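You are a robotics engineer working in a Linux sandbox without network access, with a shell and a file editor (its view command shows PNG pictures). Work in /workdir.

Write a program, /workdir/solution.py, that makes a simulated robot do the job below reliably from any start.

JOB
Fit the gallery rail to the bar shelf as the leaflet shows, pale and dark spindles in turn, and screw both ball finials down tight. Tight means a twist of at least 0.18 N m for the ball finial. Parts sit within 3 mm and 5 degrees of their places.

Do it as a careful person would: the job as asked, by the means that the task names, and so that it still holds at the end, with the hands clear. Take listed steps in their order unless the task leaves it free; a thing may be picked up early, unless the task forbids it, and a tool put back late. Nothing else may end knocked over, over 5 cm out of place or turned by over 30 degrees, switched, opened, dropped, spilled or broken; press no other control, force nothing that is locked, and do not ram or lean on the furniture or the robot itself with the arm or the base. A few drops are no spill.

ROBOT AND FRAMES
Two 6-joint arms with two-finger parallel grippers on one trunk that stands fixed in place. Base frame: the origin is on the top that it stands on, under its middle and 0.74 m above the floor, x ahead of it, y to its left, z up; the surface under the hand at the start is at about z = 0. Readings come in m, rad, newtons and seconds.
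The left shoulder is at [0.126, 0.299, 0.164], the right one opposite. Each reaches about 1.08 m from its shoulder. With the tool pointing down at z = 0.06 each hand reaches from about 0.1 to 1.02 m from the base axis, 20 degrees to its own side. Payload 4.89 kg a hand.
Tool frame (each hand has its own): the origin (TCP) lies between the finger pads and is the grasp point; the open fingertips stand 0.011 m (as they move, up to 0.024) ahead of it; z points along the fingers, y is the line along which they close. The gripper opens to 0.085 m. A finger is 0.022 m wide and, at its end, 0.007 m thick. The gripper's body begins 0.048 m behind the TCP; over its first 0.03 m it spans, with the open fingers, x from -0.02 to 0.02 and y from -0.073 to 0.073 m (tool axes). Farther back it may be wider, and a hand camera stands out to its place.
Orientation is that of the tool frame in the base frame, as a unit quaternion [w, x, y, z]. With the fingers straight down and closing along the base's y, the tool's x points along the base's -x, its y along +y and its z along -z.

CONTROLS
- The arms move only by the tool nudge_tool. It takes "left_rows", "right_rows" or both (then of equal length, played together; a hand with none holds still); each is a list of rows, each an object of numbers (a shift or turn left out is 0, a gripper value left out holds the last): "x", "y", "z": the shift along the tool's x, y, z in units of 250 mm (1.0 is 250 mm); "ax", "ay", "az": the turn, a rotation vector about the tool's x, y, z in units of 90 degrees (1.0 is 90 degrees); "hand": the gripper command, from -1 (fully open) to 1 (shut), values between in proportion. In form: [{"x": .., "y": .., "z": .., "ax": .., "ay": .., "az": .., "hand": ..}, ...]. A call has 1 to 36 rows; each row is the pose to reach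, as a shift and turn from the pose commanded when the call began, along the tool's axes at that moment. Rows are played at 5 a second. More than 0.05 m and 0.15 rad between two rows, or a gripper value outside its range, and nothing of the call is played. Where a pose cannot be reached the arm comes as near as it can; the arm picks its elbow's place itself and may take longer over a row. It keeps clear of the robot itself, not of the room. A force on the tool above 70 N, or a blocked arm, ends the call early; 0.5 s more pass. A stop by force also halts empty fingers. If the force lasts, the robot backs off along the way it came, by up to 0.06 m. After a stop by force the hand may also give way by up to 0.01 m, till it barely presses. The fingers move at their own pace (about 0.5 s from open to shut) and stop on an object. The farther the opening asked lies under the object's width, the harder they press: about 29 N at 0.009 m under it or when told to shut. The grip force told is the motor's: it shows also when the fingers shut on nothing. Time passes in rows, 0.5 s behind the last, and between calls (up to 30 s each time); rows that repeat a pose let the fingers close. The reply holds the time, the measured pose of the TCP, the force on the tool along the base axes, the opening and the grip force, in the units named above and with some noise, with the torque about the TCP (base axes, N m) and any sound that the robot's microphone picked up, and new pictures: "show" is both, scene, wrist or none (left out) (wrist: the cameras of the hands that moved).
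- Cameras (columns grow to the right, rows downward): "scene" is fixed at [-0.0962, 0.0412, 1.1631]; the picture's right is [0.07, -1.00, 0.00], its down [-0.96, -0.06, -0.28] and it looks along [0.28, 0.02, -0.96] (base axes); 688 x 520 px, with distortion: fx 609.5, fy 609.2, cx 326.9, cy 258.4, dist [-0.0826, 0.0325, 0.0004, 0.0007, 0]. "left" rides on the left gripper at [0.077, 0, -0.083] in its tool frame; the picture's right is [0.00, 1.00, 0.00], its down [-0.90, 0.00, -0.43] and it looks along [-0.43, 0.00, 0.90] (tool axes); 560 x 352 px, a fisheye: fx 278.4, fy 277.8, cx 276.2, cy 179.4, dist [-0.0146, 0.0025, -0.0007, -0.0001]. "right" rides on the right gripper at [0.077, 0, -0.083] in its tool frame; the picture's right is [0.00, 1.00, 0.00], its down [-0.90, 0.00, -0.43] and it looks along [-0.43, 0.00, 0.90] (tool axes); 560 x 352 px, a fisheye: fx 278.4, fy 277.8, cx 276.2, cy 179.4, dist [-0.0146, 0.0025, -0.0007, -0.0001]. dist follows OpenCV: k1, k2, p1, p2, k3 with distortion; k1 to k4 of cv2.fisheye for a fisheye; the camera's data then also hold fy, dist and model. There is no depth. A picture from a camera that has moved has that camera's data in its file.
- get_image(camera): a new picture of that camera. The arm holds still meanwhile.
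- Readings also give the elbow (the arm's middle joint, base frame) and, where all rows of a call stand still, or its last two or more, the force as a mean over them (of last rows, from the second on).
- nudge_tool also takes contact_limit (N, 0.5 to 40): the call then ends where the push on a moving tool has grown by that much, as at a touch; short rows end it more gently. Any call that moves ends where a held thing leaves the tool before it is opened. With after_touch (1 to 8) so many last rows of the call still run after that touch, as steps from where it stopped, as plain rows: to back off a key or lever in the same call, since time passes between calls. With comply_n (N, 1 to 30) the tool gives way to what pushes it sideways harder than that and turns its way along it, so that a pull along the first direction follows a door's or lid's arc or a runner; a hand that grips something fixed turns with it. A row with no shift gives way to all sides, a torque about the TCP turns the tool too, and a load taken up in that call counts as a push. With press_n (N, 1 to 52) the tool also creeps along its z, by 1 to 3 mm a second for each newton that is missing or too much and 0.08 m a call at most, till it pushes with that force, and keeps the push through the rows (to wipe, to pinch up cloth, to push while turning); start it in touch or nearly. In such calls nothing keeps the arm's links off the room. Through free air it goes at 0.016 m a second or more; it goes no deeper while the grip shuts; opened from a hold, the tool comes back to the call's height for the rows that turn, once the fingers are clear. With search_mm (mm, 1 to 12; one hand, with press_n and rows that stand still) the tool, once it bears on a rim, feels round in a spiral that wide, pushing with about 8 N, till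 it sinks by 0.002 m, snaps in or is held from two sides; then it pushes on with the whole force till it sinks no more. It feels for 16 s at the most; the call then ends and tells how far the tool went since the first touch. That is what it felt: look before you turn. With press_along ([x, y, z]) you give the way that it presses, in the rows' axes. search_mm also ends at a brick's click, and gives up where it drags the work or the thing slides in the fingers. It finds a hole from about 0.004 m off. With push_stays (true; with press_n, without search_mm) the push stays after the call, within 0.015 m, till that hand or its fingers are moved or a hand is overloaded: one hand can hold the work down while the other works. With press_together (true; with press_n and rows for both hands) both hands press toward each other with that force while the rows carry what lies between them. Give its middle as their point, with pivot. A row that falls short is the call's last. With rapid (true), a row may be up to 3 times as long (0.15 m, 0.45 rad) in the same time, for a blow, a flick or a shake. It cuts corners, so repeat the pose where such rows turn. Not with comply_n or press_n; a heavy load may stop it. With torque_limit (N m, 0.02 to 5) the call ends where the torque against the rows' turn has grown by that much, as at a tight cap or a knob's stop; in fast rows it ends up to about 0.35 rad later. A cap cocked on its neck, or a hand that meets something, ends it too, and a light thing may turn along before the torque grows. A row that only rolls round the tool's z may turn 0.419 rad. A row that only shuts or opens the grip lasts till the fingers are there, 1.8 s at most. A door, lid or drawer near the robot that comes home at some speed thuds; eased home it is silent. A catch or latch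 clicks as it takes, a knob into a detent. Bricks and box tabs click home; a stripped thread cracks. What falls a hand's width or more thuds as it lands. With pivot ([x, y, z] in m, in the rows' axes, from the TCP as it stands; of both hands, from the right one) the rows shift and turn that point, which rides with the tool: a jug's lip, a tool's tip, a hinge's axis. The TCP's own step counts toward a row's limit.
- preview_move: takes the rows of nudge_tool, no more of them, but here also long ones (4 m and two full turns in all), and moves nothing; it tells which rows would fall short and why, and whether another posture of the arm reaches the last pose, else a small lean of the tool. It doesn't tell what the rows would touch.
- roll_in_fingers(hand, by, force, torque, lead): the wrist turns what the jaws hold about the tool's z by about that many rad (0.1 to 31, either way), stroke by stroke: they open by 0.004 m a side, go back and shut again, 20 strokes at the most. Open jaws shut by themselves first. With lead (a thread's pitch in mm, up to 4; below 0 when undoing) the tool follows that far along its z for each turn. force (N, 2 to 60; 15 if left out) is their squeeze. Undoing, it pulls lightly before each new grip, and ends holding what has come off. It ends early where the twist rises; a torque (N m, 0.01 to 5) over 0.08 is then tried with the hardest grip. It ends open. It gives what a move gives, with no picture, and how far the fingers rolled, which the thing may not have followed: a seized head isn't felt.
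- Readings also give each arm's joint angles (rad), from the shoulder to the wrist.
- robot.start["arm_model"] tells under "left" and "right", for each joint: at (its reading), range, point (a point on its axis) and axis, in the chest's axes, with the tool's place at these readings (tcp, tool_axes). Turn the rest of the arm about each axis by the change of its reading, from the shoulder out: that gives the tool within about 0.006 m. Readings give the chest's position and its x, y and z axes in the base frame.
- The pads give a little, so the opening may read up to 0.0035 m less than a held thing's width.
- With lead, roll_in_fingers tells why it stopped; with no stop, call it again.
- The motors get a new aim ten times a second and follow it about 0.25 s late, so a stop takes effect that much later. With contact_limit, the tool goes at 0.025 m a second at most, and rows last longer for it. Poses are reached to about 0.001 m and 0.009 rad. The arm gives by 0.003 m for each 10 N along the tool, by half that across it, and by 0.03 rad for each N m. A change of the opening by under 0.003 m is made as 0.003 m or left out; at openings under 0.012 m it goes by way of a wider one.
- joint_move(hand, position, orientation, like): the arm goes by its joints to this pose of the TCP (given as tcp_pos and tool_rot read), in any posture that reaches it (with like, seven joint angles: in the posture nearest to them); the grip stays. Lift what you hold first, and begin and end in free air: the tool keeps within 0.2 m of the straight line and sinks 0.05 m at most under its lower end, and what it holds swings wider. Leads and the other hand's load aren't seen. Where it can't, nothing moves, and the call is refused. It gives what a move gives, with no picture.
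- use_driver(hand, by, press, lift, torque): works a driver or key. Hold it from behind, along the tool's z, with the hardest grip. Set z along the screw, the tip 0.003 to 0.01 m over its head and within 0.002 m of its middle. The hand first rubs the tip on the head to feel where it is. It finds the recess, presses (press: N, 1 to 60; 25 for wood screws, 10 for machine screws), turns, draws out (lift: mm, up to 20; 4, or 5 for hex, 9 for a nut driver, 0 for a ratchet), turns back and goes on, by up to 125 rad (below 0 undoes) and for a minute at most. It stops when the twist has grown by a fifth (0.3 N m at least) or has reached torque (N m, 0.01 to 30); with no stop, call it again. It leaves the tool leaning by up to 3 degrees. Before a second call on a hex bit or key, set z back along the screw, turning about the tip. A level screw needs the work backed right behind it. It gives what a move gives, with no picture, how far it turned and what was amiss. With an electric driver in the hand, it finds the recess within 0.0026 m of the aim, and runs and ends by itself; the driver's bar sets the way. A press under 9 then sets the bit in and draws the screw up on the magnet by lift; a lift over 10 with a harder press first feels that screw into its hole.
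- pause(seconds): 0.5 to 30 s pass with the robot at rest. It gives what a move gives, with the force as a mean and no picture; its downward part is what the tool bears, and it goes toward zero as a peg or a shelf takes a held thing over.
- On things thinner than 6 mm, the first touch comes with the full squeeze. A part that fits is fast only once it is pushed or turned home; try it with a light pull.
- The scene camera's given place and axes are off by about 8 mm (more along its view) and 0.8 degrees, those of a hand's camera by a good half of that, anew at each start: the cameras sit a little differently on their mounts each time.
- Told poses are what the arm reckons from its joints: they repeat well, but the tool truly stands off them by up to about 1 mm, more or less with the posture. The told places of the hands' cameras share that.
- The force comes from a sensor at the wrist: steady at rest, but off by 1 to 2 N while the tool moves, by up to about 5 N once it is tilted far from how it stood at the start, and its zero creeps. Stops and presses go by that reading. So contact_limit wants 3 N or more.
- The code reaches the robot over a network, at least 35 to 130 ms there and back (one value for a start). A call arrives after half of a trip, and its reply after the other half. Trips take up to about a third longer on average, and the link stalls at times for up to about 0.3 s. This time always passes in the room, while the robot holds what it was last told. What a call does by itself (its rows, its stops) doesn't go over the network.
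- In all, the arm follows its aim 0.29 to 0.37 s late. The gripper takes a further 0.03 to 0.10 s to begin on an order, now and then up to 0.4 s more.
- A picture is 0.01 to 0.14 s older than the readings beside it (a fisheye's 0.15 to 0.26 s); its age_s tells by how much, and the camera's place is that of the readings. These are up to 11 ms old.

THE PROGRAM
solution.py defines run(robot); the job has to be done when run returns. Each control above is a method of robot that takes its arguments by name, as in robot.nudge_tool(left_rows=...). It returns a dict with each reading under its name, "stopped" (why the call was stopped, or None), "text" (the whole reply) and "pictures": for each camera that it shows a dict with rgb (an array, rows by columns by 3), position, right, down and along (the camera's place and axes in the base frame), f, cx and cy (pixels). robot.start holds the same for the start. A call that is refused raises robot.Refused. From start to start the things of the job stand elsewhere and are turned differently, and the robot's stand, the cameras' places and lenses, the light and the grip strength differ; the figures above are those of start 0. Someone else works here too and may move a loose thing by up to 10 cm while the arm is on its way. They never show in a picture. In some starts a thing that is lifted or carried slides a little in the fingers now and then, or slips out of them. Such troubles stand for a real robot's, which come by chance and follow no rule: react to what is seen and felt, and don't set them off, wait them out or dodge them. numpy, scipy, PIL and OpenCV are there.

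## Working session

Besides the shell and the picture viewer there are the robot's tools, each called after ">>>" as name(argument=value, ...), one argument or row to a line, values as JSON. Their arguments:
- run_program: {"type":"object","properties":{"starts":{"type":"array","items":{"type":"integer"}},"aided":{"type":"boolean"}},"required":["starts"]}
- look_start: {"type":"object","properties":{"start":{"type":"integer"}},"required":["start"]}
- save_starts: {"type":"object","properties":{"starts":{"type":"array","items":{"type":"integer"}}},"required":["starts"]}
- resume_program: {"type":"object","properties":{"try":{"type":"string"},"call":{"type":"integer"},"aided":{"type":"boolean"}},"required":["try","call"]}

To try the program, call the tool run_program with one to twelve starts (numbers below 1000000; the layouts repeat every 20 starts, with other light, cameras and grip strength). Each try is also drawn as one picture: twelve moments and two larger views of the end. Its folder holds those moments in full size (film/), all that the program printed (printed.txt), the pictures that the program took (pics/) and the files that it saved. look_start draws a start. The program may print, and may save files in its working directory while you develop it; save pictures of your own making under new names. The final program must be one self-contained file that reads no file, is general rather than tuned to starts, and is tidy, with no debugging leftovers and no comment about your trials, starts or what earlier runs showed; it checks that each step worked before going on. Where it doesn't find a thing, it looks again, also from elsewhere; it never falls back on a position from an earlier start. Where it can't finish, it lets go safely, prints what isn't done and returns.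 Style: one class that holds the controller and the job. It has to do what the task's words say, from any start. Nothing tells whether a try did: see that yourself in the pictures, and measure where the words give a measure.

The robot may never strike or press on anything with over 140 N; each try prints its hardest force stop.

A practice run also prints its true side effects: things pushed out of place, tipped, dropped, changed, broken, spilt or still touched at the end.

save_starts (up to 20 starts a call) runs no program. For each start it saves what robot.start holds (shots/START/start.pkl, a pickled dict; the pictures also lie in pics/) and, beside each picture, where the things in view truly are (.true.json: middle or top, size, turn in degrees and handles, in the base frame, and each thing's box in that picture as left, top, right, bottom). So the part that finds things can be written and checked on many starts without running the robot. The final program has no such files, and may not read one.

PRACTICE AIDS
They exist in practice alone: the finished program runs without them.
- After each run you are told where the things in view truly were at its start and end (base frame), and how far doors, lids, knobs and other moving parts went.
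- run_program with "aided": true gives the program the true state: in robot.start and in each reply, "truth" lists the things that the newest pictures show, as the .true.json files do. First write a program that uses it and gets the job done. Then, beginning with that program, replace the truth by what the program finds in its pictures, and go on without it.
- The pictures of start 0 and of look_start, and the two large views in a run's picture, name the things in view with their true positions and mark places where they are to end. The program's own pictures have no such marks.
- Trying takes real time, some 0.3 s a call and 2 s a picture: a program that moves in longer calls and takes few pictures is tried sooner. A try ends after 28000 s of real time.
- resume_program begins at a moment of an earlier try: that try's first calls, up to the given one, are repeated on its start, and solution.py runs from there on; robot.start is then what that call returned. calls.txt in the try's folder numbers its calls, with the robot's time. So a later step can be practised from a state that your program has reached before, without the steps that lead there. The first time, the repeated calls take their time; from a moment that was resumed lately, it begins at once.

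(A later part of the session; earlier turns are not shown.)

```bash
cd /workdir && sed -n 605,1170p dev/final_build.py | head -c 29900
```

```text
class GalleryRailFitter:
    """The controller and the job.

    One arm works at a time while the other is parked. Each part is found, measured from close by, brought to its seat
    by touch, and then checked in a picture; after a setback the program looks again and goes on from how things stand.
    """

    def __init__(self, robot):
        self.robot = robot
        self.state = dict(robot.start)
        self.random = np.random.default_rng(0)
        self.aim = {hand: self.pose(hand) for hand in SIDE}
        self.opening = dict.fromkeys(SIDE, FULL_OPENING)
        self.load = dict.fromkeys(SIDE)
        self.came_by = dict.fromkeys(SIDE, PARKED[None])
        self.shoulder, self.told_mount = {}, {}
        for hand in SIDE:
            self.shoulder[hand] = np.add(self.state['chest position'], self.state['arm_model'][hand]['point'][0])
            eye, axes = self.told_camera(self.state['pictures'][hand])
            place, tool = self.pose(hand)
            self.told_mount[hand] = (tool.T @ (eye - place), tool.T @ axes)
        self.mount = dict(self.told_mount)
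        self.wood, self.shelf, self.shelf_level = {}, None, {}
        self.seats = [Item(kind=kind, along=along, up=up, filled=False, done=False, proud=0, tries=0)
                      for kind, along, up in STEPS]
        self.loose, self.clutter, self.blocked = [], cKDTree(np.zeros((0, 3))), []
        self.hand, self.stretch, self.set_aside = 'left', 0, None
        self.set_up_room()

    # ------------------------------------------------------------ readings

    def call(self, control, **arguments):
        try:
            reply = getattr(self.robot, control)(**arguments)
        except self.robot.Refused as refusal:
            raise Setback(f'{control} was refused: {refusal}') from refusal
        self.state.update(reply)
        return reply

    def pose(self, hand):
        w, x, y, z = self.state[hand + '_tool_rot']
        return np.array(self.state[hand + '_tcp_pos']), Rotation.from_quat([x, y, z, w]).as_matrix()

    def joints(self, hand):
        return np.delete(self.state[hand + '_joint angles'], 2)

    def force(self, hand):
        return np.array(self.state[hand + '_contact_force'])

    def width(self, hand):
        return self.state[hand + '_gripper_width']

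    # ------------------------------------------------------------ the arms' shape

    def chain(self, hand, joints):
        """Joint places, link directions and the tool's pose, for one posture or for rows of them."""
        s, q = SIDE[hand], np.asarray(joints)[..., None]
        ahead = np.cos(q[..., 0, :]) * X - s * np.sin(q[..., 0, :]) * Y
        inward = -s * np.cross(Z, ahead)
        upper, fore, drop = (np.sin(t) * ahead + np.cos(t) * Z for t in
                             (q[..., 1, :], q[..., 1, :] + q[..., 2, :], q[..., 1, :] + q[..., 2, :] - q[..., 3, :]))
        link = -s * np.cross(inward, drop)
        elbow = self.shoulder[hand] + UPPER_ARM * upper
        wrist = elbow + FOREARM * fore
        centre = wrist + WRIST_SHIFT * inward + WRIST_LINK * link
        z = inward * np.cos(q[..., 4, :]) - drop * np.sin(q[..., 4, :])
        x = s * np.cross(z, link) * np.sin(q[..., 5, :]) - link * np.cos(q[..., 5, :])
        return Item(inward=inward, link=link, elbow=elbow, wrist=wrist, centre=centre,
                    place=centre + TOOL_LENGTH * z, axes=np.stack([x, np.cross(z, x), z], -1))

    def postures(self, hand, places, axes):
        """The elbow-up joint angles for rows of tool poses, and which of these can be reached."""
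        s, z = SIDE[hand], axes[..., 2]
        d = places - TOOL_LENGTH * z - self.shoulder[hand]
        span = np.hypot(d[..., 0], d[..., 1])
        bearing = np.arctan2(d[..., 1], d[..., 0]) + s * np.arcsin(np.minimum(WRIST_SHIFT / span, 1))
        ahead = np.cos(bearing)[..., None] * X + np.sin(bearing)[..., None] * Y
        pitch = np.arctan2(-(z * ahead).sum(-1), -z[..., 2])
        link = np.cos(pitch)[..., None] * ahead - np.sin(pitch)[..., None] * Z
        out, up = ((d - WRIST_LINK * link) * ahead).sum(-1), (d - WRIST_LINK * link)[..., 2]
        cosine = np.clip((out ** 2 + up ** 2 - UPPER_ARM ** 2 - FOREARM ** 2) / (2 * UPPER_ARM * FOREARM), -1, 1)
        elbow = np.arccos(cosine)
        lift = np.arctan2(out, up) - np.arctan2(FOREARM * np.sin(elbow), UPPER_ARM + FOREARM * cosine)
        q = np.stack([-s * bearing, lift, elbow, lift + elbow - pitch, np.arccos(-s * np.cross(ahead, z)[..., 2]),
                      s * np.arctan2(-(link * axes[..., 1]).sum(-1), -(link * axes[..., 0]).sum(-1))], -1)
        return q, np.all((q > JOINT_LOW) & (q < JOINT_HIGH), -1) & (span > WRIST_SHIFT + 0.03)

    def arm_rods(self, hand, c):
        """The links as (start, end, radius): shoulder, upper arm, elbow, forearm and the wrist's three."""
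        top, i, z = self.shoulder[hand], c.inward, c.axes[..., 2]
        return [(top + 0.06 * i, top + 0.155 * i, 0.08), (top + 0.138 * i, c.elbow + 0.138 * i, 0.052),
                (c.elbow + 0.02 * i, c.elbow + 0.15 * i, 0.058), (c.elbow + 0.007 * i, c.wrist + 0.007 * i, 0.04),
                (c.wrist - 0.013 * i, c.wrist + 0.127 * i, 0.042),
                (c.centre - 0.12 * c.link, c.centre, 0.042), (c.centre - 0.02 * z, c.centre + 0.07 * z, 0.042)]

    def arm_solids(self, hand, posture):
        c = self.chain(hand, posture)
        camera = c.place + c.axes @ hand_balls(FULL_OPENING)[1][0, :3]
        return ([rod(*link) for link in self.arm_rods(hand, c)]
                + [rod(c.centre, c.place - 0.04 * c.axes[:, 2], 0.075), rod(c.centre, camera, 0.035)])

    # ------------------------------------------------------------ finding a way

    def set_up_room(self):
        """The bounds that the arms keep to, the robot's own parts, and room for what is not yet seen."""
        self.bounds = [box([1.17, 0, 0], np.eye(3), [1, 3, 3]), box([0, -1.07, 0], np.eye(3), [3, 1, 3]),
                       box([0, 1.11, 1.13], np.eye(3), [3, 1, 2]), box([0, 1.19, 0], np.eye(3), [3, 1, 3])]
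        self.bases = {hand: rod(top * [1, 1, 0], top, 0.068) for hand, top in self.shoulder.items()}
        self.mast = [rod([0, 0, 0], [0, 0, 0.05], 0.052), box([0, 0, 0.08], np.eye(3), [0.14, 0.1, 0.04]),
                     rod([0, 0, 0.1], [-0.15, 0, 0.8], 0.03), rod([-0.15, -0.05, 0.85], [-0.15, 0.05, 0.85], 0.09)]
        self.idle = {hand: self.arm_solids(hand, PARKED) for hand in SIDE}
        self.leaflet = box([0.59, -0.3, 0.135], np.eye(3), [0.42, 0.56, 0.27])
        self.unseen = [box([0.3, 0.1, 0.06], np.eye(3), [0.4, 1.0, 0.12])]

    def known(self, but=None):
        """The shelf, the parts fitted to it and the loose parts."""
        if self.shelf is None:
            return []
        fitted = [self.seated(seat) for seat in self.seats if seat.filled and seat is not but]
        return [self.shelf_body()] + fitted + [part for part in self.loose if part is not but]

    def obstacles(self, but=None):
        solids = [self.leaflet] + self.unseen + [solid_of(part) for part in self.known(but)]
        for along in (-STUD_AT, STUD_AT) if self.shelf else ():
            if getattr(but, 'along', None) != along:
                top = self.on_shelf(self.shelf, along, 0, STUD_TOP - SHELF_TOP - STUD_RADIUS)
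                solids.append(rod(top * [1, 1, 0], top, STUD_RADIUS))
        return solids

    def clearance(self, hand, postures, opening=None, but=None, moving=False):
        return self.rooms(hand, postures, opening, but, moving).min(1)

    def rooms(self, hand, postures, opening=None, but=None, moving=False):
        """For each posture, the room left beyond the safety margins: round the hand, and round the arm.

        On the move, the hand and its load keep wider of things, take nothing between the open fingers, and stay above
        all that may lie about on the bench.
        """
        c = self.chain(hand, np.atleast_2d(postures))
        opening = self.opening[hand] if opening is None else opening
        fingers, body = hand_balls(opening)
        local = np.vstack([fingers, body + [0, 0, 0, 0.003]])
        if moving:
            jaws = [(0, side * opening / 4, finger_reach(0) - 0.01, 0.011) for side in (-1, 0, 1)]
            local = np.vstack([local, balls_of(self.load[hand]) if self.load[hand] else jaws]) + [0, 0, 0, 0.008]
        links, counts = self.arm_rods(hand, c), (5, 9, 4, 11, 5, 4, 3)
        points = np.concatenate([c.place[:, None] + local[:, :3] @ c.axes.transpose(0, 2, 1)]
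                                + [np.linspace(a, b, count, axis=1) for (a, b, _), count in zip(links, counts)], 1)
        radii = np.append(local[:, 3], np.repeat([radius + 0.005 for _, _, radius in links], counts))
        bulges = np.append(np.zeros(len(local)), np.repeat(LINK_BULGES, counts))
        room = points[..., 2] - radii - bulges - 0.04 * moving
        room = np.minimum(room + 0.01 * (room > 0), AMPLE_ROOM)
        own = self.mast + [self.bases[OTHER[hand]]] + self.idle[OTHER[hand]]
        # The robot keeps wide of itself: room from its own parts counts for less.
        for solids, wide, worth in ((self.bounds + self.obstacles(but), radii + bulges, 1), (own, radii + 0.012, 0.3)):
            low, high = (points - wide[:, None]).min(1), (points + wide[:, None]).max(1)
            for solid in solids:
                size = np.abs(solid.axes) @ solid.half + solid.radius + AMPLE_ROOM / worth
                near = np.all((low < solid.centre + size) & (high > solid.centre - size), 1)
                if near.any():
                    gap = distance_to(solid, points[near]) - wide
                    room[near] = np.minimum(room[near], np.minimum(gap, gap * worth))
        tool, tool_radii = points[:, len(fingers):len(local)], local[len(fingers):, 3]
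        gaps = [room[:, :len(local)], distance_to(self.bases[hand], tool) - tool_radii - 0.015]
        for a, b, radius in links[:5]:
            along = (b - a)[:, None]
            t = np.clip(((tool - a[:, None]) * along).sum(-1) / (along ** 2).sum(-1), 0, 1)
            gaps.append(np.linalg.norm(tool - a[:, None] - t[..., None] * along, axis=-1) - tool_radii - radius - 0.017)
        return np.column_stack([np.hstack(gaps).min(1), room[:, len(local):].min(1)])

    def route(self, hand, start, goal):
        """A clear way between two postures, as a dense list of postures: straight if it can be, else by detours.

        A part is carried low and well within the bench where that is possible, so that it comes to no harm if it slips.
        """
        def leg(a, b):
            return np.linspace(a, b, int(np.abs((b - a) * JOINT_COST).max() / 0.04) + 2)

        def room(postures):
            return self.rooms(hand, postures, moving=True)

        def straying(postures):
            places = self.chain(hand, postures).place
            return np.maximum(low - places, places - high).max(-1) * (self.load[hand] is not None)

        def clear(a, b):
            # A margin may be short at the two ends, as long as it grows on the way: the hand's has to do so soon.
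            way = leg(a, b)
            gone = np.abs((way[:, None] - [start, goal]) * JOINT_COST).max(-1, keepdims=True)
            need = np.minimum(margins + np.maximum(margins * (-2, 0), 0.0125) * (gone - 0.12), 0).min(1)
            return all(np.all(room(way[::stride]) >= need[::stride]) for stride in (5, 1))

        def steps_from(posture, toward):
            """A few postures to go on to: straight up, low on the way, turned a little, or back as the arm came."""
            here, there = self.chain(hand, posture), self.chain(hand, toward)
            raised, reached = self.postures(hand, here.place + np.outer((0.05, 0.12), Z), np.array([here.axes] * 2))
            places = here.place + (there.place - here.place) * self.random.random((30, 1))
            places = np.column_stack([self.random.normal(places[:, :2], 0.06), self.random.uniform(0.13, 0.24, 30)])
            axes = self.chain(hand, posture + (toward - posture) * self.random.random((30, 1))).axes
            between, within = self.postures(hand, places, axes)
            near = posture + self.random.normal(0, 0.45, (40, 6)) / JOINT_COST
            near = near[np.all((near > JOINT_LOW) & (near < JOINT_HIGH), 1)]
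            near = near[self.chain(hand, near).place[:, 2] > min(here.place[2], 0.2)]
            for steps, most in ((raised[reached], 2), (between[within], 3), (near, 3),
                                (self.came_by[hand], 8 * (slack > 0))):
                steps = steps[straying(steps) <= slack]
                if len(steps):
                    yield from (step for step in steps[room(steps).min(1) > 0][:most] if clear(posture, step))

        def joined(first, last):
            way = first + last[::-1]
            length = np.abs(np.diff(way, axis=0) * JOINT_COST).max(1).sum()
            return Item(way=way, link=(first[-1], last[-1]), length=length, slack=0)

        margins, ends = room([start, goal]), self.chain(hand, np.array([start, goal])).place
        low, high = np.vstack([ends - 0.03, CARRY_WITHIN[0]]).min(0), np.vstack([ends + 0.03, CARRY_WITHIN[1]]).max(0)
        ways, plans = ([[start]], [[goal]]), [joined([start], [goal])]
        for slack in np.maximum(np.arange(-6, 34) * 0.012, 0):
            for plan in sorted((plan for plan in plans if plan.slack <= slack), key=lambda plan: plan.length)[:12]:
                plan.slack = straying(leg(*plan.link)).max() - 0.02 if clear(*plan.link) else np.inf
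                if plan.slack <= slack:
                    self.came_by[hand] = np.vstack([plan.way[-2::-1], self.came_by[hand]])[:8]
                    return np.vstack([leg(a, b) for a, b in zip(plan.way, plan.way[1:])])
            for side, toward in zip(ways, (goal, start)):
                way = side[self.random.integers(len(side))]
                fresh = [way + [step] for step in steps_from(way[-1], toward)]
                pairs = product(fresh, ways[1]) if side is ways[0] else product(ways[0], fresh)
                plans += [joined(first, last) for first, last in pairs]
                side += fresh
        return None

    def effort(self, hand, posture):
        return np.abs((posture - self.joints(hand)) * JOINT_COST).max(-1)

    # ------------------------------------------------------------ moving

    def play(self, hand, poses, opening=None, **options):
        """Plays tool poses as rows. Returns why the robot stopped, or None."""
        if opening is not None:
            self.opening[hand] = opening
        for first in range(0, len(poses), 36):
            place, axes = self.aim[hand]
            rows = []
            for to_place, to_axes in poses[first:first + 36]:
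                values = (*(axes.T @ (to_place - place) / 0.25), *(turn_of(axes.T @ to_axes) / (np.pi / 2)))
                rows.append(dict(zip(('x', 'y', 'z', 'ax', 'ay', 'az'), map(float, values))))
                if opening is not None:
                    rows[-1]['hand'] = float(1 - 2 * opening / FULL_OPENING)
            stopped = self.call('nudge_tool', **{hand + '_rows': rows}, **options)['stopped']
            self.aim[hand] = (to_place, to_axes)
            if stopped or 'press_n' in options or self.is_off(hand, to_place, to_axes):
                self.aim[hand] = self.pose(hand)
            if stopped:
                return stopped
        return None

    def is_off(self, hand, place, axes, shift=0.003, angle=0.02):
        at, tool = self.pose(hand)
        return np.linalg.norm(at - place) > shift or np.linalg.norm(turn_of(tool.T @ axes)) > angle

    def straight(self, hand, place, axes=None, step=0.03, start=None):
        """Poses on a straight line from the present aim."""
        from_place, from_axes = start or self.aim[hand]
        spin = np.zeros(3) if axes is None else turn_of(from_axes.T @ axes)
        count = int(max(np.linalg.norm(place - from_place) / step, np.linalg.norm(spin) / 0.12)) + 1
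        return [(from_place + (place - from_place) * t, from_axes @ turn(spin * t))
                for t in np.linspace(0, 1, count + 1)[1:]]

    def slide(self, hand, place, axes=None, step=0.03, **options):
        return self.play(hand, self.straight(hand, place, axes, step), **options)

    def shift(self, hand, shifts, **options):
        """Plays shifts, along the base's axes, from the pose that was last commanded."""
        place, axes = self.aim[hand]
        return self.play(hand, [(place + shift, axes) for shift in shifts], **options)

    def travel(self, hand, posture, settle=0, opening=None):
        """Goes to a posture by a clear way, with the other arm parked. Tells whether it got there."""
        if posture is not PARKED:
            self.park(OTHER[hand])
            self.hand = hand
        if opening is not None:
            self.opening[hand] = max(opening, self.opening[hand])
        way = self.route(hand, self.joints(hand), posture)
        if way is None:
            return False
        c = self.chain(hand, way)
        # The joints lag unevenly, so the arm goes slowly wherever it passes near something.
        room = minimum_filter1d(self.clearance(hand, way, moving=True), 9)
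        pace = np.interp(room, (0.004, AMPLE_ROOM), (0.35, 0.75 if self.load[hand] else 1))
        poses, last = [], 0
        for i in range(2, len(way)):
            stride = max(np.linalg.norm(c.place[i] - c.place[last]) / 0.042, np.abs(way[i] - way[last]).max() / 0.2,
                         np.linalg.norm(turn_of(c.axes[last].T @ c.axes[i])) / 0.135)
            if stride > pace[i] and last < i - 1:
                last = i - 1
                poses.append((c.place[last], c.axes[last]))
        poses += [(c.place[-1], c.axes[-1])] * (1 + settle)
        stopped = self.play(hand, poses, opening)
        if stopped:
            raise Setback(f'the {hand} arm was stopped on its way: {stopped}')
        return not self.is_off(hand, *poses[-1], 0.006, 0.04)

    def grip(self, hand, opening):
        self.play(hand, [self.aim[hand]], opening)

    def park(self, hand):
        tries = 0
        while np.abs(self.joints(hand) - PARKED).max() > 0.1:
            if tries == 2:
                raise Setback(f'the {hand} arm could not be parked')
            self.travel(hand, PARKED)
            tries += 1

    def raise_arms(self):
        """Lifts both hands from wherever they start and draws each to its own side."""
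        for hand in sorted(SIDE, key=lambda h: SIDE[h] * self.pose(h)[0][1], reverse=True):
            place, axes = self.pose(hand)
            above = np.array([place[0], min(place[1], 0.5), 0.4])
            self.play(hand, self.straight(hand, above)
                      + self.straight(hand, np.array([0.4, 0.27 * SIDE[hand], 0.45]), None, 0.04, (above, axes)))
        self.idle['left'] = self.arm_solids('left', self.joints('left'))
        self.park('right')
        self.idle['left'] = self.arm_solids('left', PARKED)

    # ------------------------------------------------------------ cameras

    @staticmethod
    def told_camera(picture):
        axes = np.column_stack([picture[name] for name in ('right', 'down', 'along')])
        return np.array(picture['position']), Rotation.from_matrix(axes).as_matrix()

    def shoot(self, hand):
        return self.view_of(hand, self.call('get_image', camera=hand)['pictures'][hand], self.width(hand))

    def view_of(self, hand, picture, opening):
        """A picture with its camera's data, the tool's pose and the pixels that the fingers leave free."""
        eye, axes = self.told_camera(picture)
        tool = axes @ self.told_mount[hand][1].T
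        view = Item(hand=hand, place=eye - tool @ self.told_mount[hand][0], tool=tool,
                    rgb=picture['rgb'].astype(np.float32), dist=np.array(picture['dist']),
                    focus=np.array([picture['f'], picture['fy']]), middle=np.array([picture['cx'], picture['cy']]))
        self.mount_view(view)
        free = np.zeros(view.rgb.shape[:2], np.uint8)
        cv2.circle(free, view.middle.astype(int), int(1.02 * view.focus[0]), 1, -1)
        fingers, body = hand_balls(opening)
        for ball in np.vstack([fingers, body[2:-3]]):
            centre = view.place + tool @ ball[:3]
            size = view.focus[0] * (ball[3] + 0.003) / np.linalg.norm(centre - view.eye)
            cv2.circle(free, project(view, centre).astype(int), int(size) + 1, 0, -1)
        view.free = free.astype(np.float32)
        if hand in self.wood:
            view.shares = materials(view.rgb, self.wood[hand])
        return view

    def mount_view(self, view, mount=None):
        offset, axes = mount or self.mount[view.hand]
        view.eye, view.axes = view.place + view.tool @ offset, view.tool @ axes
        return view

    def viewpoints(self, hand, target, eyes, downs):
        """The eyes, of these, from which the camera can picture the target, and the postures that go with them."""
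        offset, mount = self.mount[hand]
        eyes, downs = map(np.array, zip(*product(eyes, downs)))
        axes = frame(target - eyes, np.cross(downs, target - eyes)) @ turn(-0.17 * X) @ mount.T
        postures, good = self.postures(hand, eyes - axes @ offset, axes)
        # From behind the mast, the hand would hardly find its way back.
        good &= postures[:, 0] < 1.5
        good[good] = self.clearance(hand, postures[good], self.looking_opening(hand), moving=True) > 0.002
        return eyes[good], postures[good]

    def looking_opening(self, hand):
        return None if self.load[hand] else FULL_OPENING

    def picture_from(self, hand, postures):
        for posture in postures[:4]:
            if self.travel(hand, posture, 2, self.looking_opening(hand)):
                return [self.shoot(hand)]
        return []

    def look(self, hand, target, eye, downs):
        """A list of one picture of the target, from this place or the nearest that the camera can get to."""
        eyes = [eye + up * Z + aside * heading(a) for up in (0, 0.04, 0.09) for aside, a in
                [(0, 0)] + list(product((0.04, 0.09), np.arange(4) * np.pi / 2))]
        eyes, postures = self.viewpoints(hand, target, eyes, downs)
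        order = np.argsort(np.linalg.norm(eyes - eye, axis=1) + 0.01 * self.effort(hand, postures))
        return self.picture_from(hand, postures[order])

    def look_round(self, hand, target, distance, count, but=None):
        """Pictures of a target from directions well apart, in which nothing stands before it."""
        around = [heading(a * DEG) for a in range(0, 360, 30)]
        eyes = [target + distance * far * (np.cos(lean) * Z + np.sin(lean) * out)
                for far, lean in ((1, 0.35), (1, 0.7), (1.4, 0.6)) for out in around]
        solids = self.obstacles(but)[1:] + self.mast + list(self.bases.values())
        solids = [solid for solid in solids if distance_to(solid, target) > 0]
        eyes, postures = self.viewpoints(hand, target, eyes, around)
        lines = target + unit(eyes - target)[:, None] * np.arange(0.02, 0.1, 0.01)[:, None]
        gaps = np.min([distance_to(solid, lines).min(1) for solid in solids], 0)
        merit = 40 * np.minimum(gaps, 0.014) - np.linalg.norm(eyes - target, axis=1) / distance * 0.6
        views = []
        for _ in range(count):
            apart = np.min([np.arccos(np.clip(unit(eyes - target) @ unit(view.eye - target), -1, 1)) for view in views]
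                           + [1 - 0.3 * unit(eyes - target)[:, 2] ** 2 * (not views)], 0)
            views += self.picture_from(hand, postures[np.argsort(0.12 * self.effort(hand, postures) - apart - merit)])
        return views

    # ------------------------------------------------------------ the shelf

    @staticmethod
    def on_shelf(shelf, along, across=0.0, up=0.0):
        """A point given from the middle hole: along the row, across it toward the shelf's body, and up."""
        return shelf.place + np.stack(np.broadcast_arrays(along, across, up), -1) @ shelf.axes.T

    def shelf_body(self):
        return part_at(SHELF, self.on_shelf(self.shelf, 0, SHELF.half[1] - HOLE_INSET, -SHELF.half[2]), self.shelf.axes)

    def seated(self, seat):
        return part_at(seat.kind, self.on_shelf(self.shelf, seat.along, 0, seat.up), self.shelf.axes)

    def spot_shelf(self, view):
        """The shelf is the row of seven holes that has a broad field of the same wood on one side."""
        best = None
        spots = dark_spots(view, level_grid((0.0, 0.5), (-0.32, 0.42), SHELF_TOP, 0.001), 0.008)
        for (middle, along), side in product(rows_of_holes(spots, 7), (1, -1)):
            shelf = Item(place=middle, axes=frame(Z, side * along))
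            wood = np.median(patches(view, self.on_shelf(shelf, (np.arange(6) - 2.5) * PITCH))[0], 0)
            field, seen = patches(view, self.on_shelf(shelf, *np.mgrid[-0.17:0.171:0.02, 0.02:0.121:0.02]))
            alike = np.mean(np.abs(np.log((field[seen] + 10) / (wood + 10))).max(-1) < 0.25)
            if alike > (best[0] if best else 0.7):
                best = (alike, shelf)

    def calibrate(self, hand, views, shelf):
        """Fits the camera's mount and the shelf's pose together to the holes in these views. Tells how well."""
        rim = np.tile(ring(1, 16), (7, 1))
        holes = np.repeat((np.arange(7) - 3) * PITCH, 16)[:, None] * X
        offset, axes = self.told_mount[hand]

        def mount(p):
            return offset + p[:3], axes @ turn(p[3:6])

        def outline(p, view):
            turned = turn(p[9] * Z) @ shelf.axes
            points = shelf.place + p[6:9] + (holes + (HOLE_RADIUS + p[10]) * rim) @ turned.T
            return self.mount_view(view, mount(p)), points, rim @ turned.T, 1.0

        spread = np.array([0.004] * 3 + [0.01] * 3 + [0.01, 0.01, 0.001, 0.03, 0.0005])
        # The holes are first paired by their middles, which works from farther off than their rims do.
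        pairs = []
        for view in views:
            grid = self.on_shelf(shelf, *np.mgrid[-0.15:0.15:0.001, -0.025:0.025:0.001])
            spots = dark_spots(self.mount_view(view, self.told_mount[hand]), grid, 0.008)
            number = np.round((spots - shelf.place) @ shelf.axes[:, 0] / PITCH).astype(int)
            pairs.append((np.clip(number + 3, 0, 6), project(view, spots)))

        def misses(scaled):
            outlines = (outline(scaled * spread, view) for view in views)
            return np.concatenate([(project(view, points.reshape(7, -1, 3).mean(1))[numbers] - pixels).ravel()
                                   for (view, points, *_), (numbers, pixels) in zip(outlines, pairs)] + [scaled])

        rough = least_squares(misses, np.zeros(len(spread)), loss='soft_l1').x * spread
        p, share = fit_outline(views, outline, spread, (2, 1.5, 1.5), darker_inside, rough)
        self.mount[hand] = mount(p)
        shelf.place, shelf.axes = shelf.place + p[6:9], turn(p[9] * Z) @ shelf.axes
        between = self.on_shelf(shelf, *np.mgrid[-0.15:0.151:0.01, 0.015:0.061:0.015])
        colours = [rgb[seen] for rgb, seen in (patches(self.mount_view(view), between) for view in views)]
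        self.wood[hand] = np.median(np.vstack(colours), 0)
        return share

    def get_to_know_shelf(self, hand):
        """Finds the empty shelf, and learns from it where this hand's camera sits and how it sees the wood."""
        s = SIDE[hand]
        for x, y in ((0.24, 0.05), (0.3, 0.12), (0.2, -0.03), (0.36, 0.03)):
            views = self.look(hand, np.array([x - 0.03, y, SHELF_TOP]), np.array([x, y, 0.42]), [X, -X])
            shelf = views and self.spot_shelf(views[0])
            if shelf:
                for eye, down in (([0.03, 0, 0.21], X), ([0.06, -0.08 * s, 0.21], s * Y),
                                  ([0.14, 0, 0.2], -X), ([0.04, 0.1 * s, 0.21], -s * Y)):
                    views += self.look(hand, shelf.place, shelf.place + eye, [down])
                if len(views) > 3 and self.calibrate(hand, views, shelf) > 0.85:
                    self.shelf, self.shelf_level[hand] = shelf, shelf.place[2]
                    return
        raise Setback('the shelf was not found')

    def capped(self):
        return any(seat.filled for seat in self.seats if seat.kind is RAIL)

    def fit_shelf(self, views, guess, hidden_by=()):
        """Measures the shelf anew by its top's edges and the row of holes, from a guess. Tells whether they fit."""
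        long, short = np.arange(-0.18, 0.181, 0.008), np.arange(-0.01, 0.121, 0.005)
        edges = [(long, -HOLE_INSET, Y), (long, 2 * SHELF.half[1] - HOLE_INSET, -Y),
                 (-SHELF.half[0], short, X), (SHELF.half[0], short, -X)]
        edges = [(np.column_stack(np.broadcast_arrays(along, across, 0)), inward) for along, across, inward in edges]
        rim = np.tile(ring(1, 16), (7, 1))
        holes = np.repeat(np.arange(-3, 4) * PITCH, 16)[:, None] * X + (HOLE_RADIUS - 0.0003) * rim
        points = np.vstack([line for line, _ in edges] + [holes + RAIL_TOP * self.capped() * Z])
        toward_wood = np.vstack([np.tile(inward, (len(line), 1)) for line, inward in edges] + [rim])
        level = np.append(guess.place[:2], self.shelf_level[views[0].hand])

        def placed(p):
            return Item(place=level + np.append(p[:2], 0), axes=turn(p[2] * Z) @ guess.axes)

        before, self.shelf = self.shelf, placed(np.zeros(3))
        weights, at = {}, self.on_shelf(self.shelf, *points.T)
        for view in views:
            # Where a side of the shelf shows as a narrow strip, its lower edge would be taken for the upper one.
            sight, distance = unit(at - view.eye), np.linalg.norm(at - view.eye, axis=1)
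            side = (sight * (toward_wood @ guess.axes.T)).sum(1) * 2 * SHELF.half[2] / distance
            weights[view] = (side < 0) | (side * view.focus[0] > 12) | (np.arange(len(at)) >= l
```

```bash
cd /workdir && awk 'NR>=1078 && NR<=1560' dev/final_build.py | head -c 29900
```

```text
        for x, y in ((0.24, 0.05), (0.3, 0.12), (0.2, -0.03), (0.36, 0.03)):
            views = self.look(hand, np.array([x - 0.03, y, SHELF_TOP]), np.array([x, y, 0.42]), [X, -X])
            shelf = views and self.spot_shelf(views[0])
            if shelf:
                for eye, down in (([0.03, 0, 0.21], X), ([0.06, -0.08 * s, 0.21], s * Y),
                                  ([0.14, 0, 0.2], -X), ([0.04, 0.1 * s, 0.21], -s * Y)):
                    views += self.look(hand, shelf.place, shelf.place + eye, [down])
                if len(views) > 3 and self.calibrate(hand, views, shelf) > 0.85:
                    self.shelf, self.shelf_level[hand] = shelf, shelf.place[2]
                    return
        raise Setback('the shelf was not found')

    def capped(self):
        return any(seat.filled for seat in self.seats if seat.kind is RAIL)

    def fit_shelf(self, views, guess, hidden_by=()):
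        """Measures the shelf anew by its top's edges and the row of holes, from a guess. Tells whether they fit."""
        long, short = np.arange(-0.18, 0.181, 0.008), np.arange(-0.01, 0.121, 0.005)
        edges = [(long, -HOLE_INSET, Y), (long, 2 * SHELF.half[1] - HOLE_INSET, -Y),
                 (-SHELF.half[0], short, X), (SHELF.half[0], short, -X)]
        edges = [(np.column_stack(np.broadcast_arrays(along, across, 0)), inward) for along, across, inward in edges]
        rim = np.tile(ring(1, 16), (7, 1))
        holes = np.repeat(np.arange(-3, 4) * PITCH, 16)[:, None] * X + (HOLE_RADIUS - 0.0003) * rim
        points = np.vstack([line for line, _ in edges] + [holes + RAIL_TOP * self.capped() * Z])
        toward_wood = np.vstack([np.tile(inward, (len(line), 1)) for line, inward in edges] + [rim])
        level = np.append(guess.place[:2], self.shelf_level[views[0].hand])

        def placed(p):
            return Item(place=level + np.append(p[:2], 0), axes=turn(p[2] * Z) @ guess.axes)

        before, self.shelf = self.shelf, placed(np.zeros(3))
        weights, at = {}, self.on_shelf(self.shelf, *points.T)
        for view in views:
            # Where a side of the shelf shows as a narrow strip, its lower edge would be taken for the upper one.
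            sight, distance = unit(at - view.eye), np.linalg.norm(at - view.eye, axis=1)
            side = (sight * (toward_wood @ guess.axes.T)).sum(1) * 2 * SHELF.half[2] / distance
            weights[view] = (side < 0) | (side * view.focus[0] > 12) | (np.arange(len(at)) >= len(at) - len(holes))
            for part in self.known()[1:] + list(hidden_by):
                top = part.middle[2] + lowest(part.kind, -part.axes)
                weights[view] &= (inside_part(part, view.eye, sight) < -0.003) | (at[:, 2] > top - 0.002)

        def outline(p, view):
            return view, self.on_shelf(placed(p), *points.T), toward_wood @ placed(p).axes.T, weights[view]

        p, share = fit_outline(views, outline, np.array([0.005, 0.005, 0.03]), (6, 3, 1.5, 1.5), darker_inside)
        self.shelf = placed(p) if share > 0.65 else before
        return share > 0.65

    def spot_moved_shelf(self, views):
        """The shelf's rough pose by its outline alone, turned as little as may be from how it stood."""
        body = self.shelf_body()
        grid = level_grid((-0.25, 0.25), (-0.35, 0.35), 0, 0.003) + body.middle + SHELF.half[2] * Z
        yaws = turn_of(body.axes)[2] + np.arange(-40, 41, 1.5) * DEG
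        _, place, axes = best_patch(self.agreed(views, 'wood', grid)[0], grid, outlined(SHELF.half), yaws)
        return Item(place=place - (SHELF.half[1] - HOLE_INSET) * axes[:, 1], axes=axes)

    def measure_shelf(self, hand, along=0.0):
        """Pictures the shelf from over its body, so that what stands on it shows against the bench behind."""
        for across, up in ((0.1, 0.2), (0.05, 0.32), (0.14, 0.28)):
            views = self.look(hand, self.on_shelf(self.shelf, along, 0, 0.03),
                              self.on_shelf(self.shelf, along / 2, across, up), [X, -X])
            if views and (self.fit_shelf(views, self.shelf) or self.fit_shelf(views, self.spot_moved_shelf(views))):
                return views
        raise Setback('the shelf could not be measured')

    def match_at(self, seat, views):
        """How well the pictures show a seat's part in its seat. A finial may still stand proud: that is noted."""
        part, matches = self.seated(seat), {}
        for proud in np.arange(-0.002, 0.0081, 0.001) if seat.kind is FINIAL else (0,):
            raised = part_at(part.kind, part.middle + proud * Z, part.axes)
            matches[proud] = match(raised, [evidence(view, raised, 0.006, 0.001, self.known(seat)) for view in views])
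        seat.proud = max(matches, key=matches.get)
        return matches[seat.proud]

    def check_seats(self, hand, seat):
        """Looks whether this seat holds its part, and whether the spindles that stand free are still there."""
        views = self.measure_shelf(hand, seat.along)
        for other in self.seats:
            if other is seat or (other.filled and not self.capped() and other.kind in (PALE, DARK)):
                found = self.match_at(other, views)
                if found < (0.4 if other is seat else 0.1):
                    closer = self.look_round(hand, self.seated(other).middle, 0.18, 3, other)
                    found = self.match_at(other, closer + views) - 0.2
                other.filled = found > 0.1
                other.done = other.filled and (other.done or other.kind is not FINIAL)

    # ------------------------------------------------------------ finding the parts

    @staticmethod
    def agreed(views, material, grid, known=(), blur=0.0):
        """How much the views together show a material at these points, and how many of them see each point."""
        total, count = np.zeros((2,) + grid.shape[:-1])
        for view in views:
            pixels, share = project(view, grid), view.shares[material]
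            if blur:
                share = cv2.GaussianBlur(share, (0, 0), blur * view.focus[0] / view.eye[2])
            seen = sample(view.free, pixels) > 0.99
            for part in known:
                if part.kind.material == material:
                    seen[seen] = inside_part(part, view.eye, unit(grid[seen] - view.eye)) < -0.002
            total, count = total + sample(share, pixels) * seen, count + seen
        return total / np.maximum(count, 1), count

    def detect_turned(self, kind, views, centre, radius, count):
        """Adds up to so many turned parts of a kind, seen round a point, to the loose ones. Tells whether it did."""
        grid = np.stack([level_grid((-radius, radius), (-radius, radius), z, 0.004)
                         for z in (0.01, 0.022, 0.035, 0.048, 0.06)]) + centre * [1, 1, 0]
        share, seen = self.agreed(views, kind.material, grid, self.known(), 0.003)
        narrow = [cv2.morphologyEx(layer, cv2.MORPH_TOPHAT, np.ones((11, 11))) for layer in share]
        score = narrow * seen / (seen + 0.3) * (seen >= 2)
        level, score = score.argmax(0), cv2.GaussianBlur(score.max(0), (0, 0), 1)
        peaks = np.argwhere((score > 0.35) & (score == cv2.dilate(score, np.ones((7, 7)))))
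        peaks = [grid[level[i, j], i, j] for i, j in sorted(peaks, key=lambda at: -score[tuple(at)])]
        solids = [self.leaflet] + self.mast + list(self.bases.values())
        tries, wanted = count + 8, count
        for near in peaks:
            taken = solids + [solid_of(part) for part in self.known() if part.kind is kind]
            if count and tries and all(distance_to(solid, near) > 0.006 for solid in taken):
                tries -= 1
                count -= self.take_in(self.fit_turned(kind, near, views))
        return count < wanted

    def detect_rail(self, views, centre, radius):
        best, span = [], (-radius - 0.15, radius + 0.15)
        for z in (0.02, 0.045, 0.115):
            grid = level_grid(span, span, z, 0.004) + centre * [1, 1, 0]
            wood = self.agreed(views, 'wood', grid, self.known())[0]
            best.append(best_patch(wood, grid, outlined(RAIL.half), np.arange(0, 180, 2.5) * DEG))
        score, place, axes = max(best, key=lambda patch: patch[0])
        if score > 0.25:
            guesses = [part_at(RAIL, place + up * Z, axes @ turn(roll * DEG * X))
                       for roll in (-45, 0, 45, 90) for up in (-0.012, -0.006, 0, 0.008)]
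            self.take_in(fit_part(guesses, views, self.known()))

    def fit_turned(self, kind, near, views):
        fits = [fit_part(guesses(kind, near), views, self.known()) for guesses in (standing, any_way_round)]
        return max(fits, key=lambda part: part.match * self.rests(part))

    def rests(self, part):
        """Whether a part is at a height at which something could bear it."""
        bottom = part.middle[2] - lowest(part.kind, part.axes)
        over_shelf = distance_to(solid_of(self.shelf_body()), part.middle * [1, 1, 0]) < 0.01
        return -0.006 < bottom < (0.028 if not over_shelf else 0.13 if part.kind is RAIL else 0.045)

    def take_in(self, part, least=0.47):
        """Accepts a fitted part as a loose one, if it matches the pictures so well and rests on something."""
        good = part.match > least and self.rests(part)
        if good:
            self.loose.append(part)
        return good

    def missing(self, kind):
        return (sum(seat.kind is kind and not seat.filled for seat in self.seats)
                - sum(part.kind is kind for part in self.loose + [self.load[hand] for hand in SIDE if self.load[hand]]))

    def survey(self, hand, centre, radius, eyes, earlier=()):
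        """Pictures a stretch of the bench and finds afresh what lies in it. Returns the pictures."""
        centre = np.append(centre, 0.02)
        views = [*earlier, *(view for eye in eyes for view in self.look(hand, centre, np.array(eye), [X, -X]))]
        if len(views) < 2:
            return views
        self.loose = [part for part in self.loose if np.abs(part.middle - centre)[:2].max() > radius - 0.03]
        if self.missing(RAIL):
            self.detect_rail(views, centre, radius)
        for kind in (PALE, POST, FINIAL, DARK):
            # Each part that is found makes those behind it easier to tell apart.
            while self.missing(kind) and self.detect_turned(kind, views, centre, radius, self.missing(kind)):
                continue
        self.map_clutter(views, centre, radius)
        return views

    def find_leaflet(self, hand):
        """The leaflet stands like a roof on the bench: its front board leans back from where the paper begins."""
        def front_edge(along, back):
            paper = (np.abs(along) < 0.21) & (back > 0) & (back < 0.03)
            return 2.0 * paper - ((np.abs(along) < 0.228) & (np.abs(back) < 0.03))

        grid = level_grid((0.3, 0.65), (-0.7, 0.1), 0, 0.004)
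        for eye in ([0.3, -0.18, 0.42], [0.33, -0.08, 0.45]):
            views = self.look(hand, np.array([0.43, -0.27, 0]), np.array(eye), [X, -X])
            score, place, axes = best_patch(self.agreed(views, 'grey', grid)[0], grid, front_edge,
                                            np.arange(-120, -59, 1.5) * DEG)
            if score > 0.4:
                leaning = axes @ turn(-LEAFLET_LEAN * X)
                self.leaflet = box(place + leaning @ [0, 0.08, 0.143], leaning, [0.44, 0.172, 0.3])
                return

    def map_clutter(self, views, centre, radius):
        """Notes points on the low things that the fingers should keep off: boards, rests, the block and the duster."""
        def layer(material, z):
            grid = level_grid((-radius, radius), (-radius, radius), z, 0.004) + centre * [1, 1, 0]
            share = self.agreed(views, material, grid)[0]
            filled = cv2.morphologyEx(np.uint8(share > 0.7), cv2.MORPH_OPEN, np.ones((3, 3))) > 0
            return Item(grid=grid, share=share, filled=filled, blur=share * (1 - share))

        # A grey thing is as high as the level at which the pictures agree best on its outline.
        low, high = layer('grey', 0.006), layer('grey', 0.02)
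        things = cv2.connectedComponents(np.uint8(low.share + high.share > 0.3))[1]
        high.filled &= np.bincount(things.ravel(), (low.blur - 1.15 * high.blur).ravel())[things] > 0
        layers = [low, high] + [layer('cloth', z) for z in (0.006, 0.014, 0.022, 0.03)]
        farther = self.clutter.data[np.abs(self.clutter.data - centre)[:, :2].max(1) > radius]
        self.clutter = cKDTree(np.vstack([farther] + [level.grid[level.filled] for level in layers]))

    def find(self, kind):
        """The loose parts of a kind; the bench is searched, stretch by stretch, if none is known."""
        for _ in range(len(STRETCHES) + 1):
            parts = [part for part in self.loose if part.kind is kind]
            if parts:
                return parts
            self.survey(*STRETCHES[self.stretch])
            self.stretch = (self.stretch + 1) % len(STRETCHES)
        raise Setback(f'no loose {kind.name} was found')

    def inspect(self, hand, part):
        """Measures a loose part from close by, as it lies now."""
        kind = part.kind
        views = self.look_round(hand, part.middle, 0.22 if kind is RAIL else 0.15, 3, part)
        self.loose.remove(part)
        if len(views) > 1:
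            fresh = fit_part([part], views, self.known())
            if kind is not RAIL and (fresh.match < 0.6 or tilt_of(fresh.axes) > 0):
                fresh = max(fresh, self.fit_turned(kind, part.middle, views), key=lambda fit: fit.match)
            if self.take_in(fresh, 0.38 if np.linalg.norm(fresh.middle - part.middle) < 0.008 else 0.47):
                self.map_clutter(views, fresh.middle, 0.07)
                return fresh
        self.look_near(hand, part.middle)
        raise Setback(f'the {kind.name} was not where it had been')

    def look_near(self, hand, place, earlier=()):
        """Surveys the bench round a place."""
        x, y, s = *place[:2], SIDE[hand]
        eyes = [(x, y, 0.33), (x + 0.1, y + 0.1 * s, 0.3), (x - 0.06, y + 0.12 * s, 0.3)]
        self.survey(hand, (x, y), 0.18, eyes, earlier)

    # ------------------------------------------------------------ planning a part's move

    def way_in(self, hand, options, opening, but, rise=None):
        """The handiest clear way straight in to one of these (part's pose, hold): from so far above, or to pick it."""
        ways = []
        for part, hold in options:
            place, axes = tool_for(part, hold)
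            if axes[2, 2] < -0.47:
                top = 0 if rise else max(part.middle[2] + lowest(part.kind, -part.axes) + 0.022, 0.07)
                back = rise * Z if rise else -0.03 * axes[:, 2] + Z * max(top - place[2] + 0.006 * axes[2, 2], 0)
                ways.append(Item(part=part, hold=hold, place=place, axes=axes, back=back, opening=opening))
        if not ways:
            return None
        places, axes, backs = (np.array([getattr(way, name) for way in ways]) for name in ('place', 'axes', 'back'))
        stops = places[:, None] + backs[:, None] * np.array([[1], [0.5], [0.2], [0]])
        lines, reached = self.postures(hand, stops, axes[:, None])
        rooms, reached = np.full(len(ways), -1.0), reached.all(1)
        rooms[reached] = self.clearance(hand, lines[reached].reshape(-1, 6), opening, but).reshape(-1, 4).min(1)
        balls = np.vstack(hand_balls(opening))
        for way, line, room in zip(ways, lines, rooms):
            way.above, way.cost = line[0], np.inf
            if room > 0:
                gap = (self.clutter.query(way.place + balls[:, :3] @ way.axes.T, distance_upper_bound=0.05)[0]
                       - balls[:, 3]).min()
                failed = sum(np.linalg.norm(place - way.place) < 0.012 and abs(axes[:, 1] @ way.axes[:, 1]) > 0.93
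                             and axes[:, 2] @ way.axes[:, 2] > 0.98 for place, axes in self.blocked)
                way.cost = (slant_cost(way.axes) + 0.4 * max(way.axes[2, 0], 0) + 2 * abs(way.axes[2, 1])
                            + max(1 - room / 0.01, 0) + 250 * max(0.005 - gap, 0) + 1.2 * (gap < -0.001) + 3 * failed
                            + 2 * max(line[-1, 2] - 2.2, 0) + 0.04 * self.effort(hand, way.above))
        best = min(ways, key=lambda way: way.cost)
        return best if best.cost < np.inf else None

    def way_to(self, hand, hold, goals, seat=None):
        """The way in to one of these poses for a part that is held so: in its seat, or on the bench."""
        options = [(spun, hold) for goal in goals for spun in spins_of(goal)]
        return self.way_in(hand, options, hold.kind.width + 0.01, seat, hold.kind.rise if seat else 0.07)

    def ways_to_take(self, hand, part, leans):
        """The best way to pick a part with each of these leans, the handiest first."""
        shape, ways = graspable(part), []
        grips = shape.kind.grips if tilt_of(shape.axes) > 45 * DEG else shape.kind.grips[:1]
        # Where room is short, the fingers open less, and take the part nearer their tips or at another place.
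        manners = [(0.018, 0, 0), (0.01, 0, 0.3), (0.01, 0.5, 0.8), (0.01, 0.8, 1.2)]
        for lean in np.array(sorted({sign * lean for lean in leans for sign in (-1, 1)})) * DEG:
            steep = [spun for spun in spins_of(shape) if spun.axes[2] @ [np.sin(lean), 0, np.cos(lean)] > 0.47]
            for grip in grips:
                found = []
                for spare, shallow, penalty in manners:
                    if all(way.cost > 1 + slant_cost(way.axes) for way in found):
                        options = [(spun, pinched(spun, lean, grip, shallow)) for spun in steep]
                        way = self.way_in(hand, options, shape.kind.width + spare, part)
                        if way:
                            way.cost, way.fits = way.cost + penalty + 0.3 * (grip != grips[0]), grip == grips[0]
                            found.append(way)
                ways += sorted(found, key=lambda way: way.cost)[:1]
                if any(way.cost < 2 for way in found):
                    break
        return sorted(ways, key=lambda way: way.cost)

    def best_move(self, hand, takes, goal, seat=None):
        """The best of these ways to take a part that lets the hand bring it to a pose, or None."""
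        best = None
        for take in takes:
            onward = (best is None or take.cost < best.cost) and self.way_to(hand, take.hold, [goal], seat)
            if onward and (best is None or take.cost + onward.cost < best.cost):
                best = Item(hand=hand, take=take, goal=goal, seat=seat, cost=take.cost + onward.cost)
        return best

    def free_spots(self, kind, but=None):
        """A few places on the bench ahead of the shelf, best first, with room for a part and the hand."""
        if kind.name == RAIL.name:
            spots, reach = level_grid((0.4, 0.57), (0.15, 0.38), 0.01, 0.02), np.arange(-0.2, 0.21, 0.02)
        else:
            spots, reach = level_grid((0.32, 0.53), (-0.1, 0.25), 0.01, 0.02), np.zeros(1)
        spots = spots.reshape(-1, 3)
        points = spots[:, None] + reach[:, None] * Y
        room = np.min([distance_to(solid, points) for solid in self.obstacles(but)]
                      + [self.clutter.query(points)[0] + 0.01], (0, 2))
        merit = np.minimum(room, 0.12) - 0.1 * np.linalg.norm(spots - OPEN_BENCH, axis=1)
        chosen = []
        for i in np.argsort(-merit):
            if len(chosen) < 3 and room[i] > 0.04 and all(np.linalg.norm(spots[i] - spot) > 0.05 for spot in chosen):
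                chosen.append(spots[i])
        return chosen

    def next_move(self, hands, part, seat, stops=2):
        """The first move of the best plan that takes a part to its seat, with at most so many stops on the bench.

        A post or finial goes on its stud only from standing, and the rail only from lying flat. With no seat, the part
        goes no farther than to a free spot.
        """
        kind, shape = part.kind, graspable(part)
        level = shape.kind is kind and abs(part.axes[2, 1]) < 0.1 and part.axes[2, 2] > 0.985
        leans = (0, 12, 25) if kind is RAIL or level else (0, 12, 25, 35, 45, 55, 70, 90, 110, 125, 140)
        takes = {hand: self.ways_to_take(hand, part, leans) for hand in hands}
        good = {hand: [take for take in takes[hand] if take.cost < POOR_WAY] for hand in hands}
        takes, moves = good if any(good.values()) else takes, []

        def consider(move, later=0.0):
            if move:
                move.cost += later + 0.3 * (move.hand != self.hand)
                moves.append(move)

        if seat and (level or kind in (PALE, DARK)):
            for hand in hands:
                consider(self.best_move(hand, [take for take in takes[hand] if take.fits], self.seated(seat), seat))
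        for how in range(1, stops + 1):
            goals = [goal for spot in self.free_spots(kind, part) for goal in resting(shape.kind, spot, how)]
            for goal, hand in product(goals, hands):
                least = min((move.cost for move in moves), default=np.inf)
                if takes[hand] and least > takes[hand][0].cost + 1.7 * how + 0.5 * len(moves):
                    move = self.best_move(hand, takes[hand], goal)
                    if move and (kind is RAIL or not seat):
                        consider(move, 1)
                    elif move and move.cost + how < least:
                        following = self.next_move(SIDE, goal, seat, how - 1)
                        consider(following and move, following and 1 + following.cost)
        return min(moves, key=lambda move: move.cost, default=None)

    def in_the_way(self, part, seat):
        """A loose part next to this one that can be put aside, and that alone keeps the hands from it; or None."""
        for other in [other for other in self.loose if other is not part]:
            if distance_to(solid_of(other), part.middle) < 0.08:
                self.loose.remove(other)
                freed = is_good(self.next_move(SIDE, part, seat))
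                self.loose.append(other)
                if freed and is_good(self.next_move(SIDE, other, None)):
                    return other
        return None

    # ------------------------------------------------------------ picking and setting down

    def holds(self, hand):
        return self.load[hand] is not None and self.width(hand) > 0.005

    def keep_hold(self, hand):
        if not self.holds(hand):
            raise Setback('the part slipped from the fingers')

    def go_to(self, hand, way, opening=None):
        if not self.travel(hand, way.above, 2, opening):
            self.blocked.append((way.place, way.axes))
            return False
        return True

    def descend(self, hand, height, step, limit, **options):
        """Goes straight down, to this height or to a touch. Tells how far above that height it ended."""
        drop = self.pose(hand)[0][2] - height
        if drop > 0:
            self.shift(hand, np.linspace(0, -drop, int(drop / step) + 2)[1:, None] * Z, contact_limit=limit, **options)
        return self.pose(hand)[0][2] - height

    def rise(self, hand, by):
        return self.shift(hand, np.linspace(0, by, int(by / 0.012) + 2)[1:, None] * Z)

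    def reach_in(self, hand, way):
        """Brings the open fingers round a part, and backs out again if they meet something."""
        self.slide(hand, way.place, step=0.005, contact_limit=5)
        short = np.linalg.norm(self.pose(hand)[0] - way.place)
        if short > 0.0035:
            self.blocked.append((way.place, way.axes))
            self.slide(hand, way.place + way.back, step=0.012)
            raise Setback(f'the fingers stopped {short * 1000:.0f} mm short of the {way.part.kind.name}')
        if self.force(hand)[2] > 3:
            self.rise(hand, 0.001)

    def pick(self, hand, part, way):
        kind = way.part.kind
        if not self.go_to(hand, way, way.opening):
            raise Setback(f'the hand did not get to the {kind.name}')
        still = match(part, [evidence(self.shoot(hand), part, 0.006, 0.001, self.known(part))])
        if still < 0.2:
            self.loose.remove(part)
            self.look_near(hand, part.middle)
            raise Setback(f'the {kind.name} has been moved')
        self.reach_in(hand, way)
        self.grip(hand, 0.0)
        if not -0.0045 < self.width(hand) - kind.width < 0.005:
            self.blocked.append((way.place, way.axes))
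            if self.width(hand) < 0.003:
                self.loose.remove(part)
            self.grip(hand, way.opening)
            self.slide(hand, way.place + way.back, step=0.012)
            raise Setback(f'the fingers did not close on the {kind.name}')
        hold = hold_of(way.part, *self.pose(hand))
        self.load[hand] = part_at(kind, hold.middle * [1, 0, 1], way.hold.axes)
        self.opening[hand] = self.width(hand)
        self.loose.remove(part)
        self.rise(hand, max(0.07 - part.middle[2] + lowest(part.kind, part.axes), 0.035))
        self.keep_hold(hand)

    def let_go(self, hand, rise):
        self.grip(hand, self.load[hand].kind.width + 0.01)
        self.load[hand] = None
        self.rise(hand, rise)

    def set_down(self, hand, goals):
        """Sets the held part on the bench in one of these poses. Tells whether there was a way to."""
        for _ in range(3):
            way = self.way_to(hand, self.load[hand], goals)
            if way and self.go_to(hand, way):
                self.keep_hold(hand)
                self.descend(hand, way.place[2] + 0.012, 0.005, 4)
                self.descend(hand, way.place[2] - 0.006, 0.002, 3)
                self.keep_hold(hand)
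                part = carried(self.load[hand], *self.pose(hand))
                if part.kind is RAIL_ON_EDGE:
                    self.tip_over(hand, part)
                else:
                    self.let_go(hand, 0.07)
                    self.loose.append(part)
                return True
        return False

    def tip_over(self, hand, rail):
        """Lets go of the rail as it leans on its edge, so that it settles on its broad face."""
        self.grip(hand, rail.kind.width + 0.006)
        self.load[hand] = None
        place, axes = self.aim[hand]
        self.slide(hand, place - 0.03 * axes[:, 2], step=0.004)
        self.rise(hand, 0.05)
        middle = np.append(rail.middle[:2], RAIL.half[2]) + RAIL.half[2] * unit(rail.axes[:, 2] * [1, 1, 0])
        self.loose.append(part_at(RAIL, middle, frame(Z, rail.axes[:, 0])))

    def put_aside(self, hand):
        """Sets down what the hand holds, as gently as the grip allows."""
        kind = self.load[hand].kind
        for rest in (1, 2, 3):
            for spot in self.free_spots(kind):
                goals = resting(kind, spot, rest)
                if goals and self.set_down(hand, goals):
                    return
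        raise Setback(f'there is no room to set down the {kind.name}')

    def pushes(self, part):
        """Level shifts that would give a part more room without running it into anything, the best first."""
        solids = [solid for solid in self.obstacles(part) + self.mast + list(self.bases.values())
                  if solid.centre[2] + np.abs(solid.axes[2]) @ solid.half + solid.radius > part.middle[2]]
        higher = self.clutter.data[:, 2] > part.middle[2] - lowest(part.kind, part.axes) + 0.003
        # A long part is pushed straight on its end or well on its side; otherwise the fingers would glance off.
        balls, ways = balls_of(part), ring(1, 24)
        ways = ways[(np.abs(ways[:, 1]) < 0.1) | (np.abs(ways[:, 1]) > 0.7) | (part.kind is FINIAL)]
        shifts = np.vstack([0.045 * ways, 0.09 * ways]) @ frame(Z, balls[-1, :3] - balls[0, :3] + 1e-6 * X).T
        tracks = balls[:, :3] + (shifts[:, None] * np.linspace(0, 1, 7)[:, None])[:, :, None]
        room = np.min([distance_to(solid, tracks) for solid in solids]
                      + [cKDTree(self.clutter.data[higher, :2]).query(tracks[..., :2])[0]], (0, 3))
        merit = np.minimum(room[:, -1], 0.06) - 0.3 * np.linalg.norm(part.middle + shifts - OPEN_BENCH, axis=1)
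        clear = room.min(1) > np.minimum(room[:, 0], balls[0, 3]) - 0.002
        return shifts[clear][np.argsort(-merit[clear])]
```

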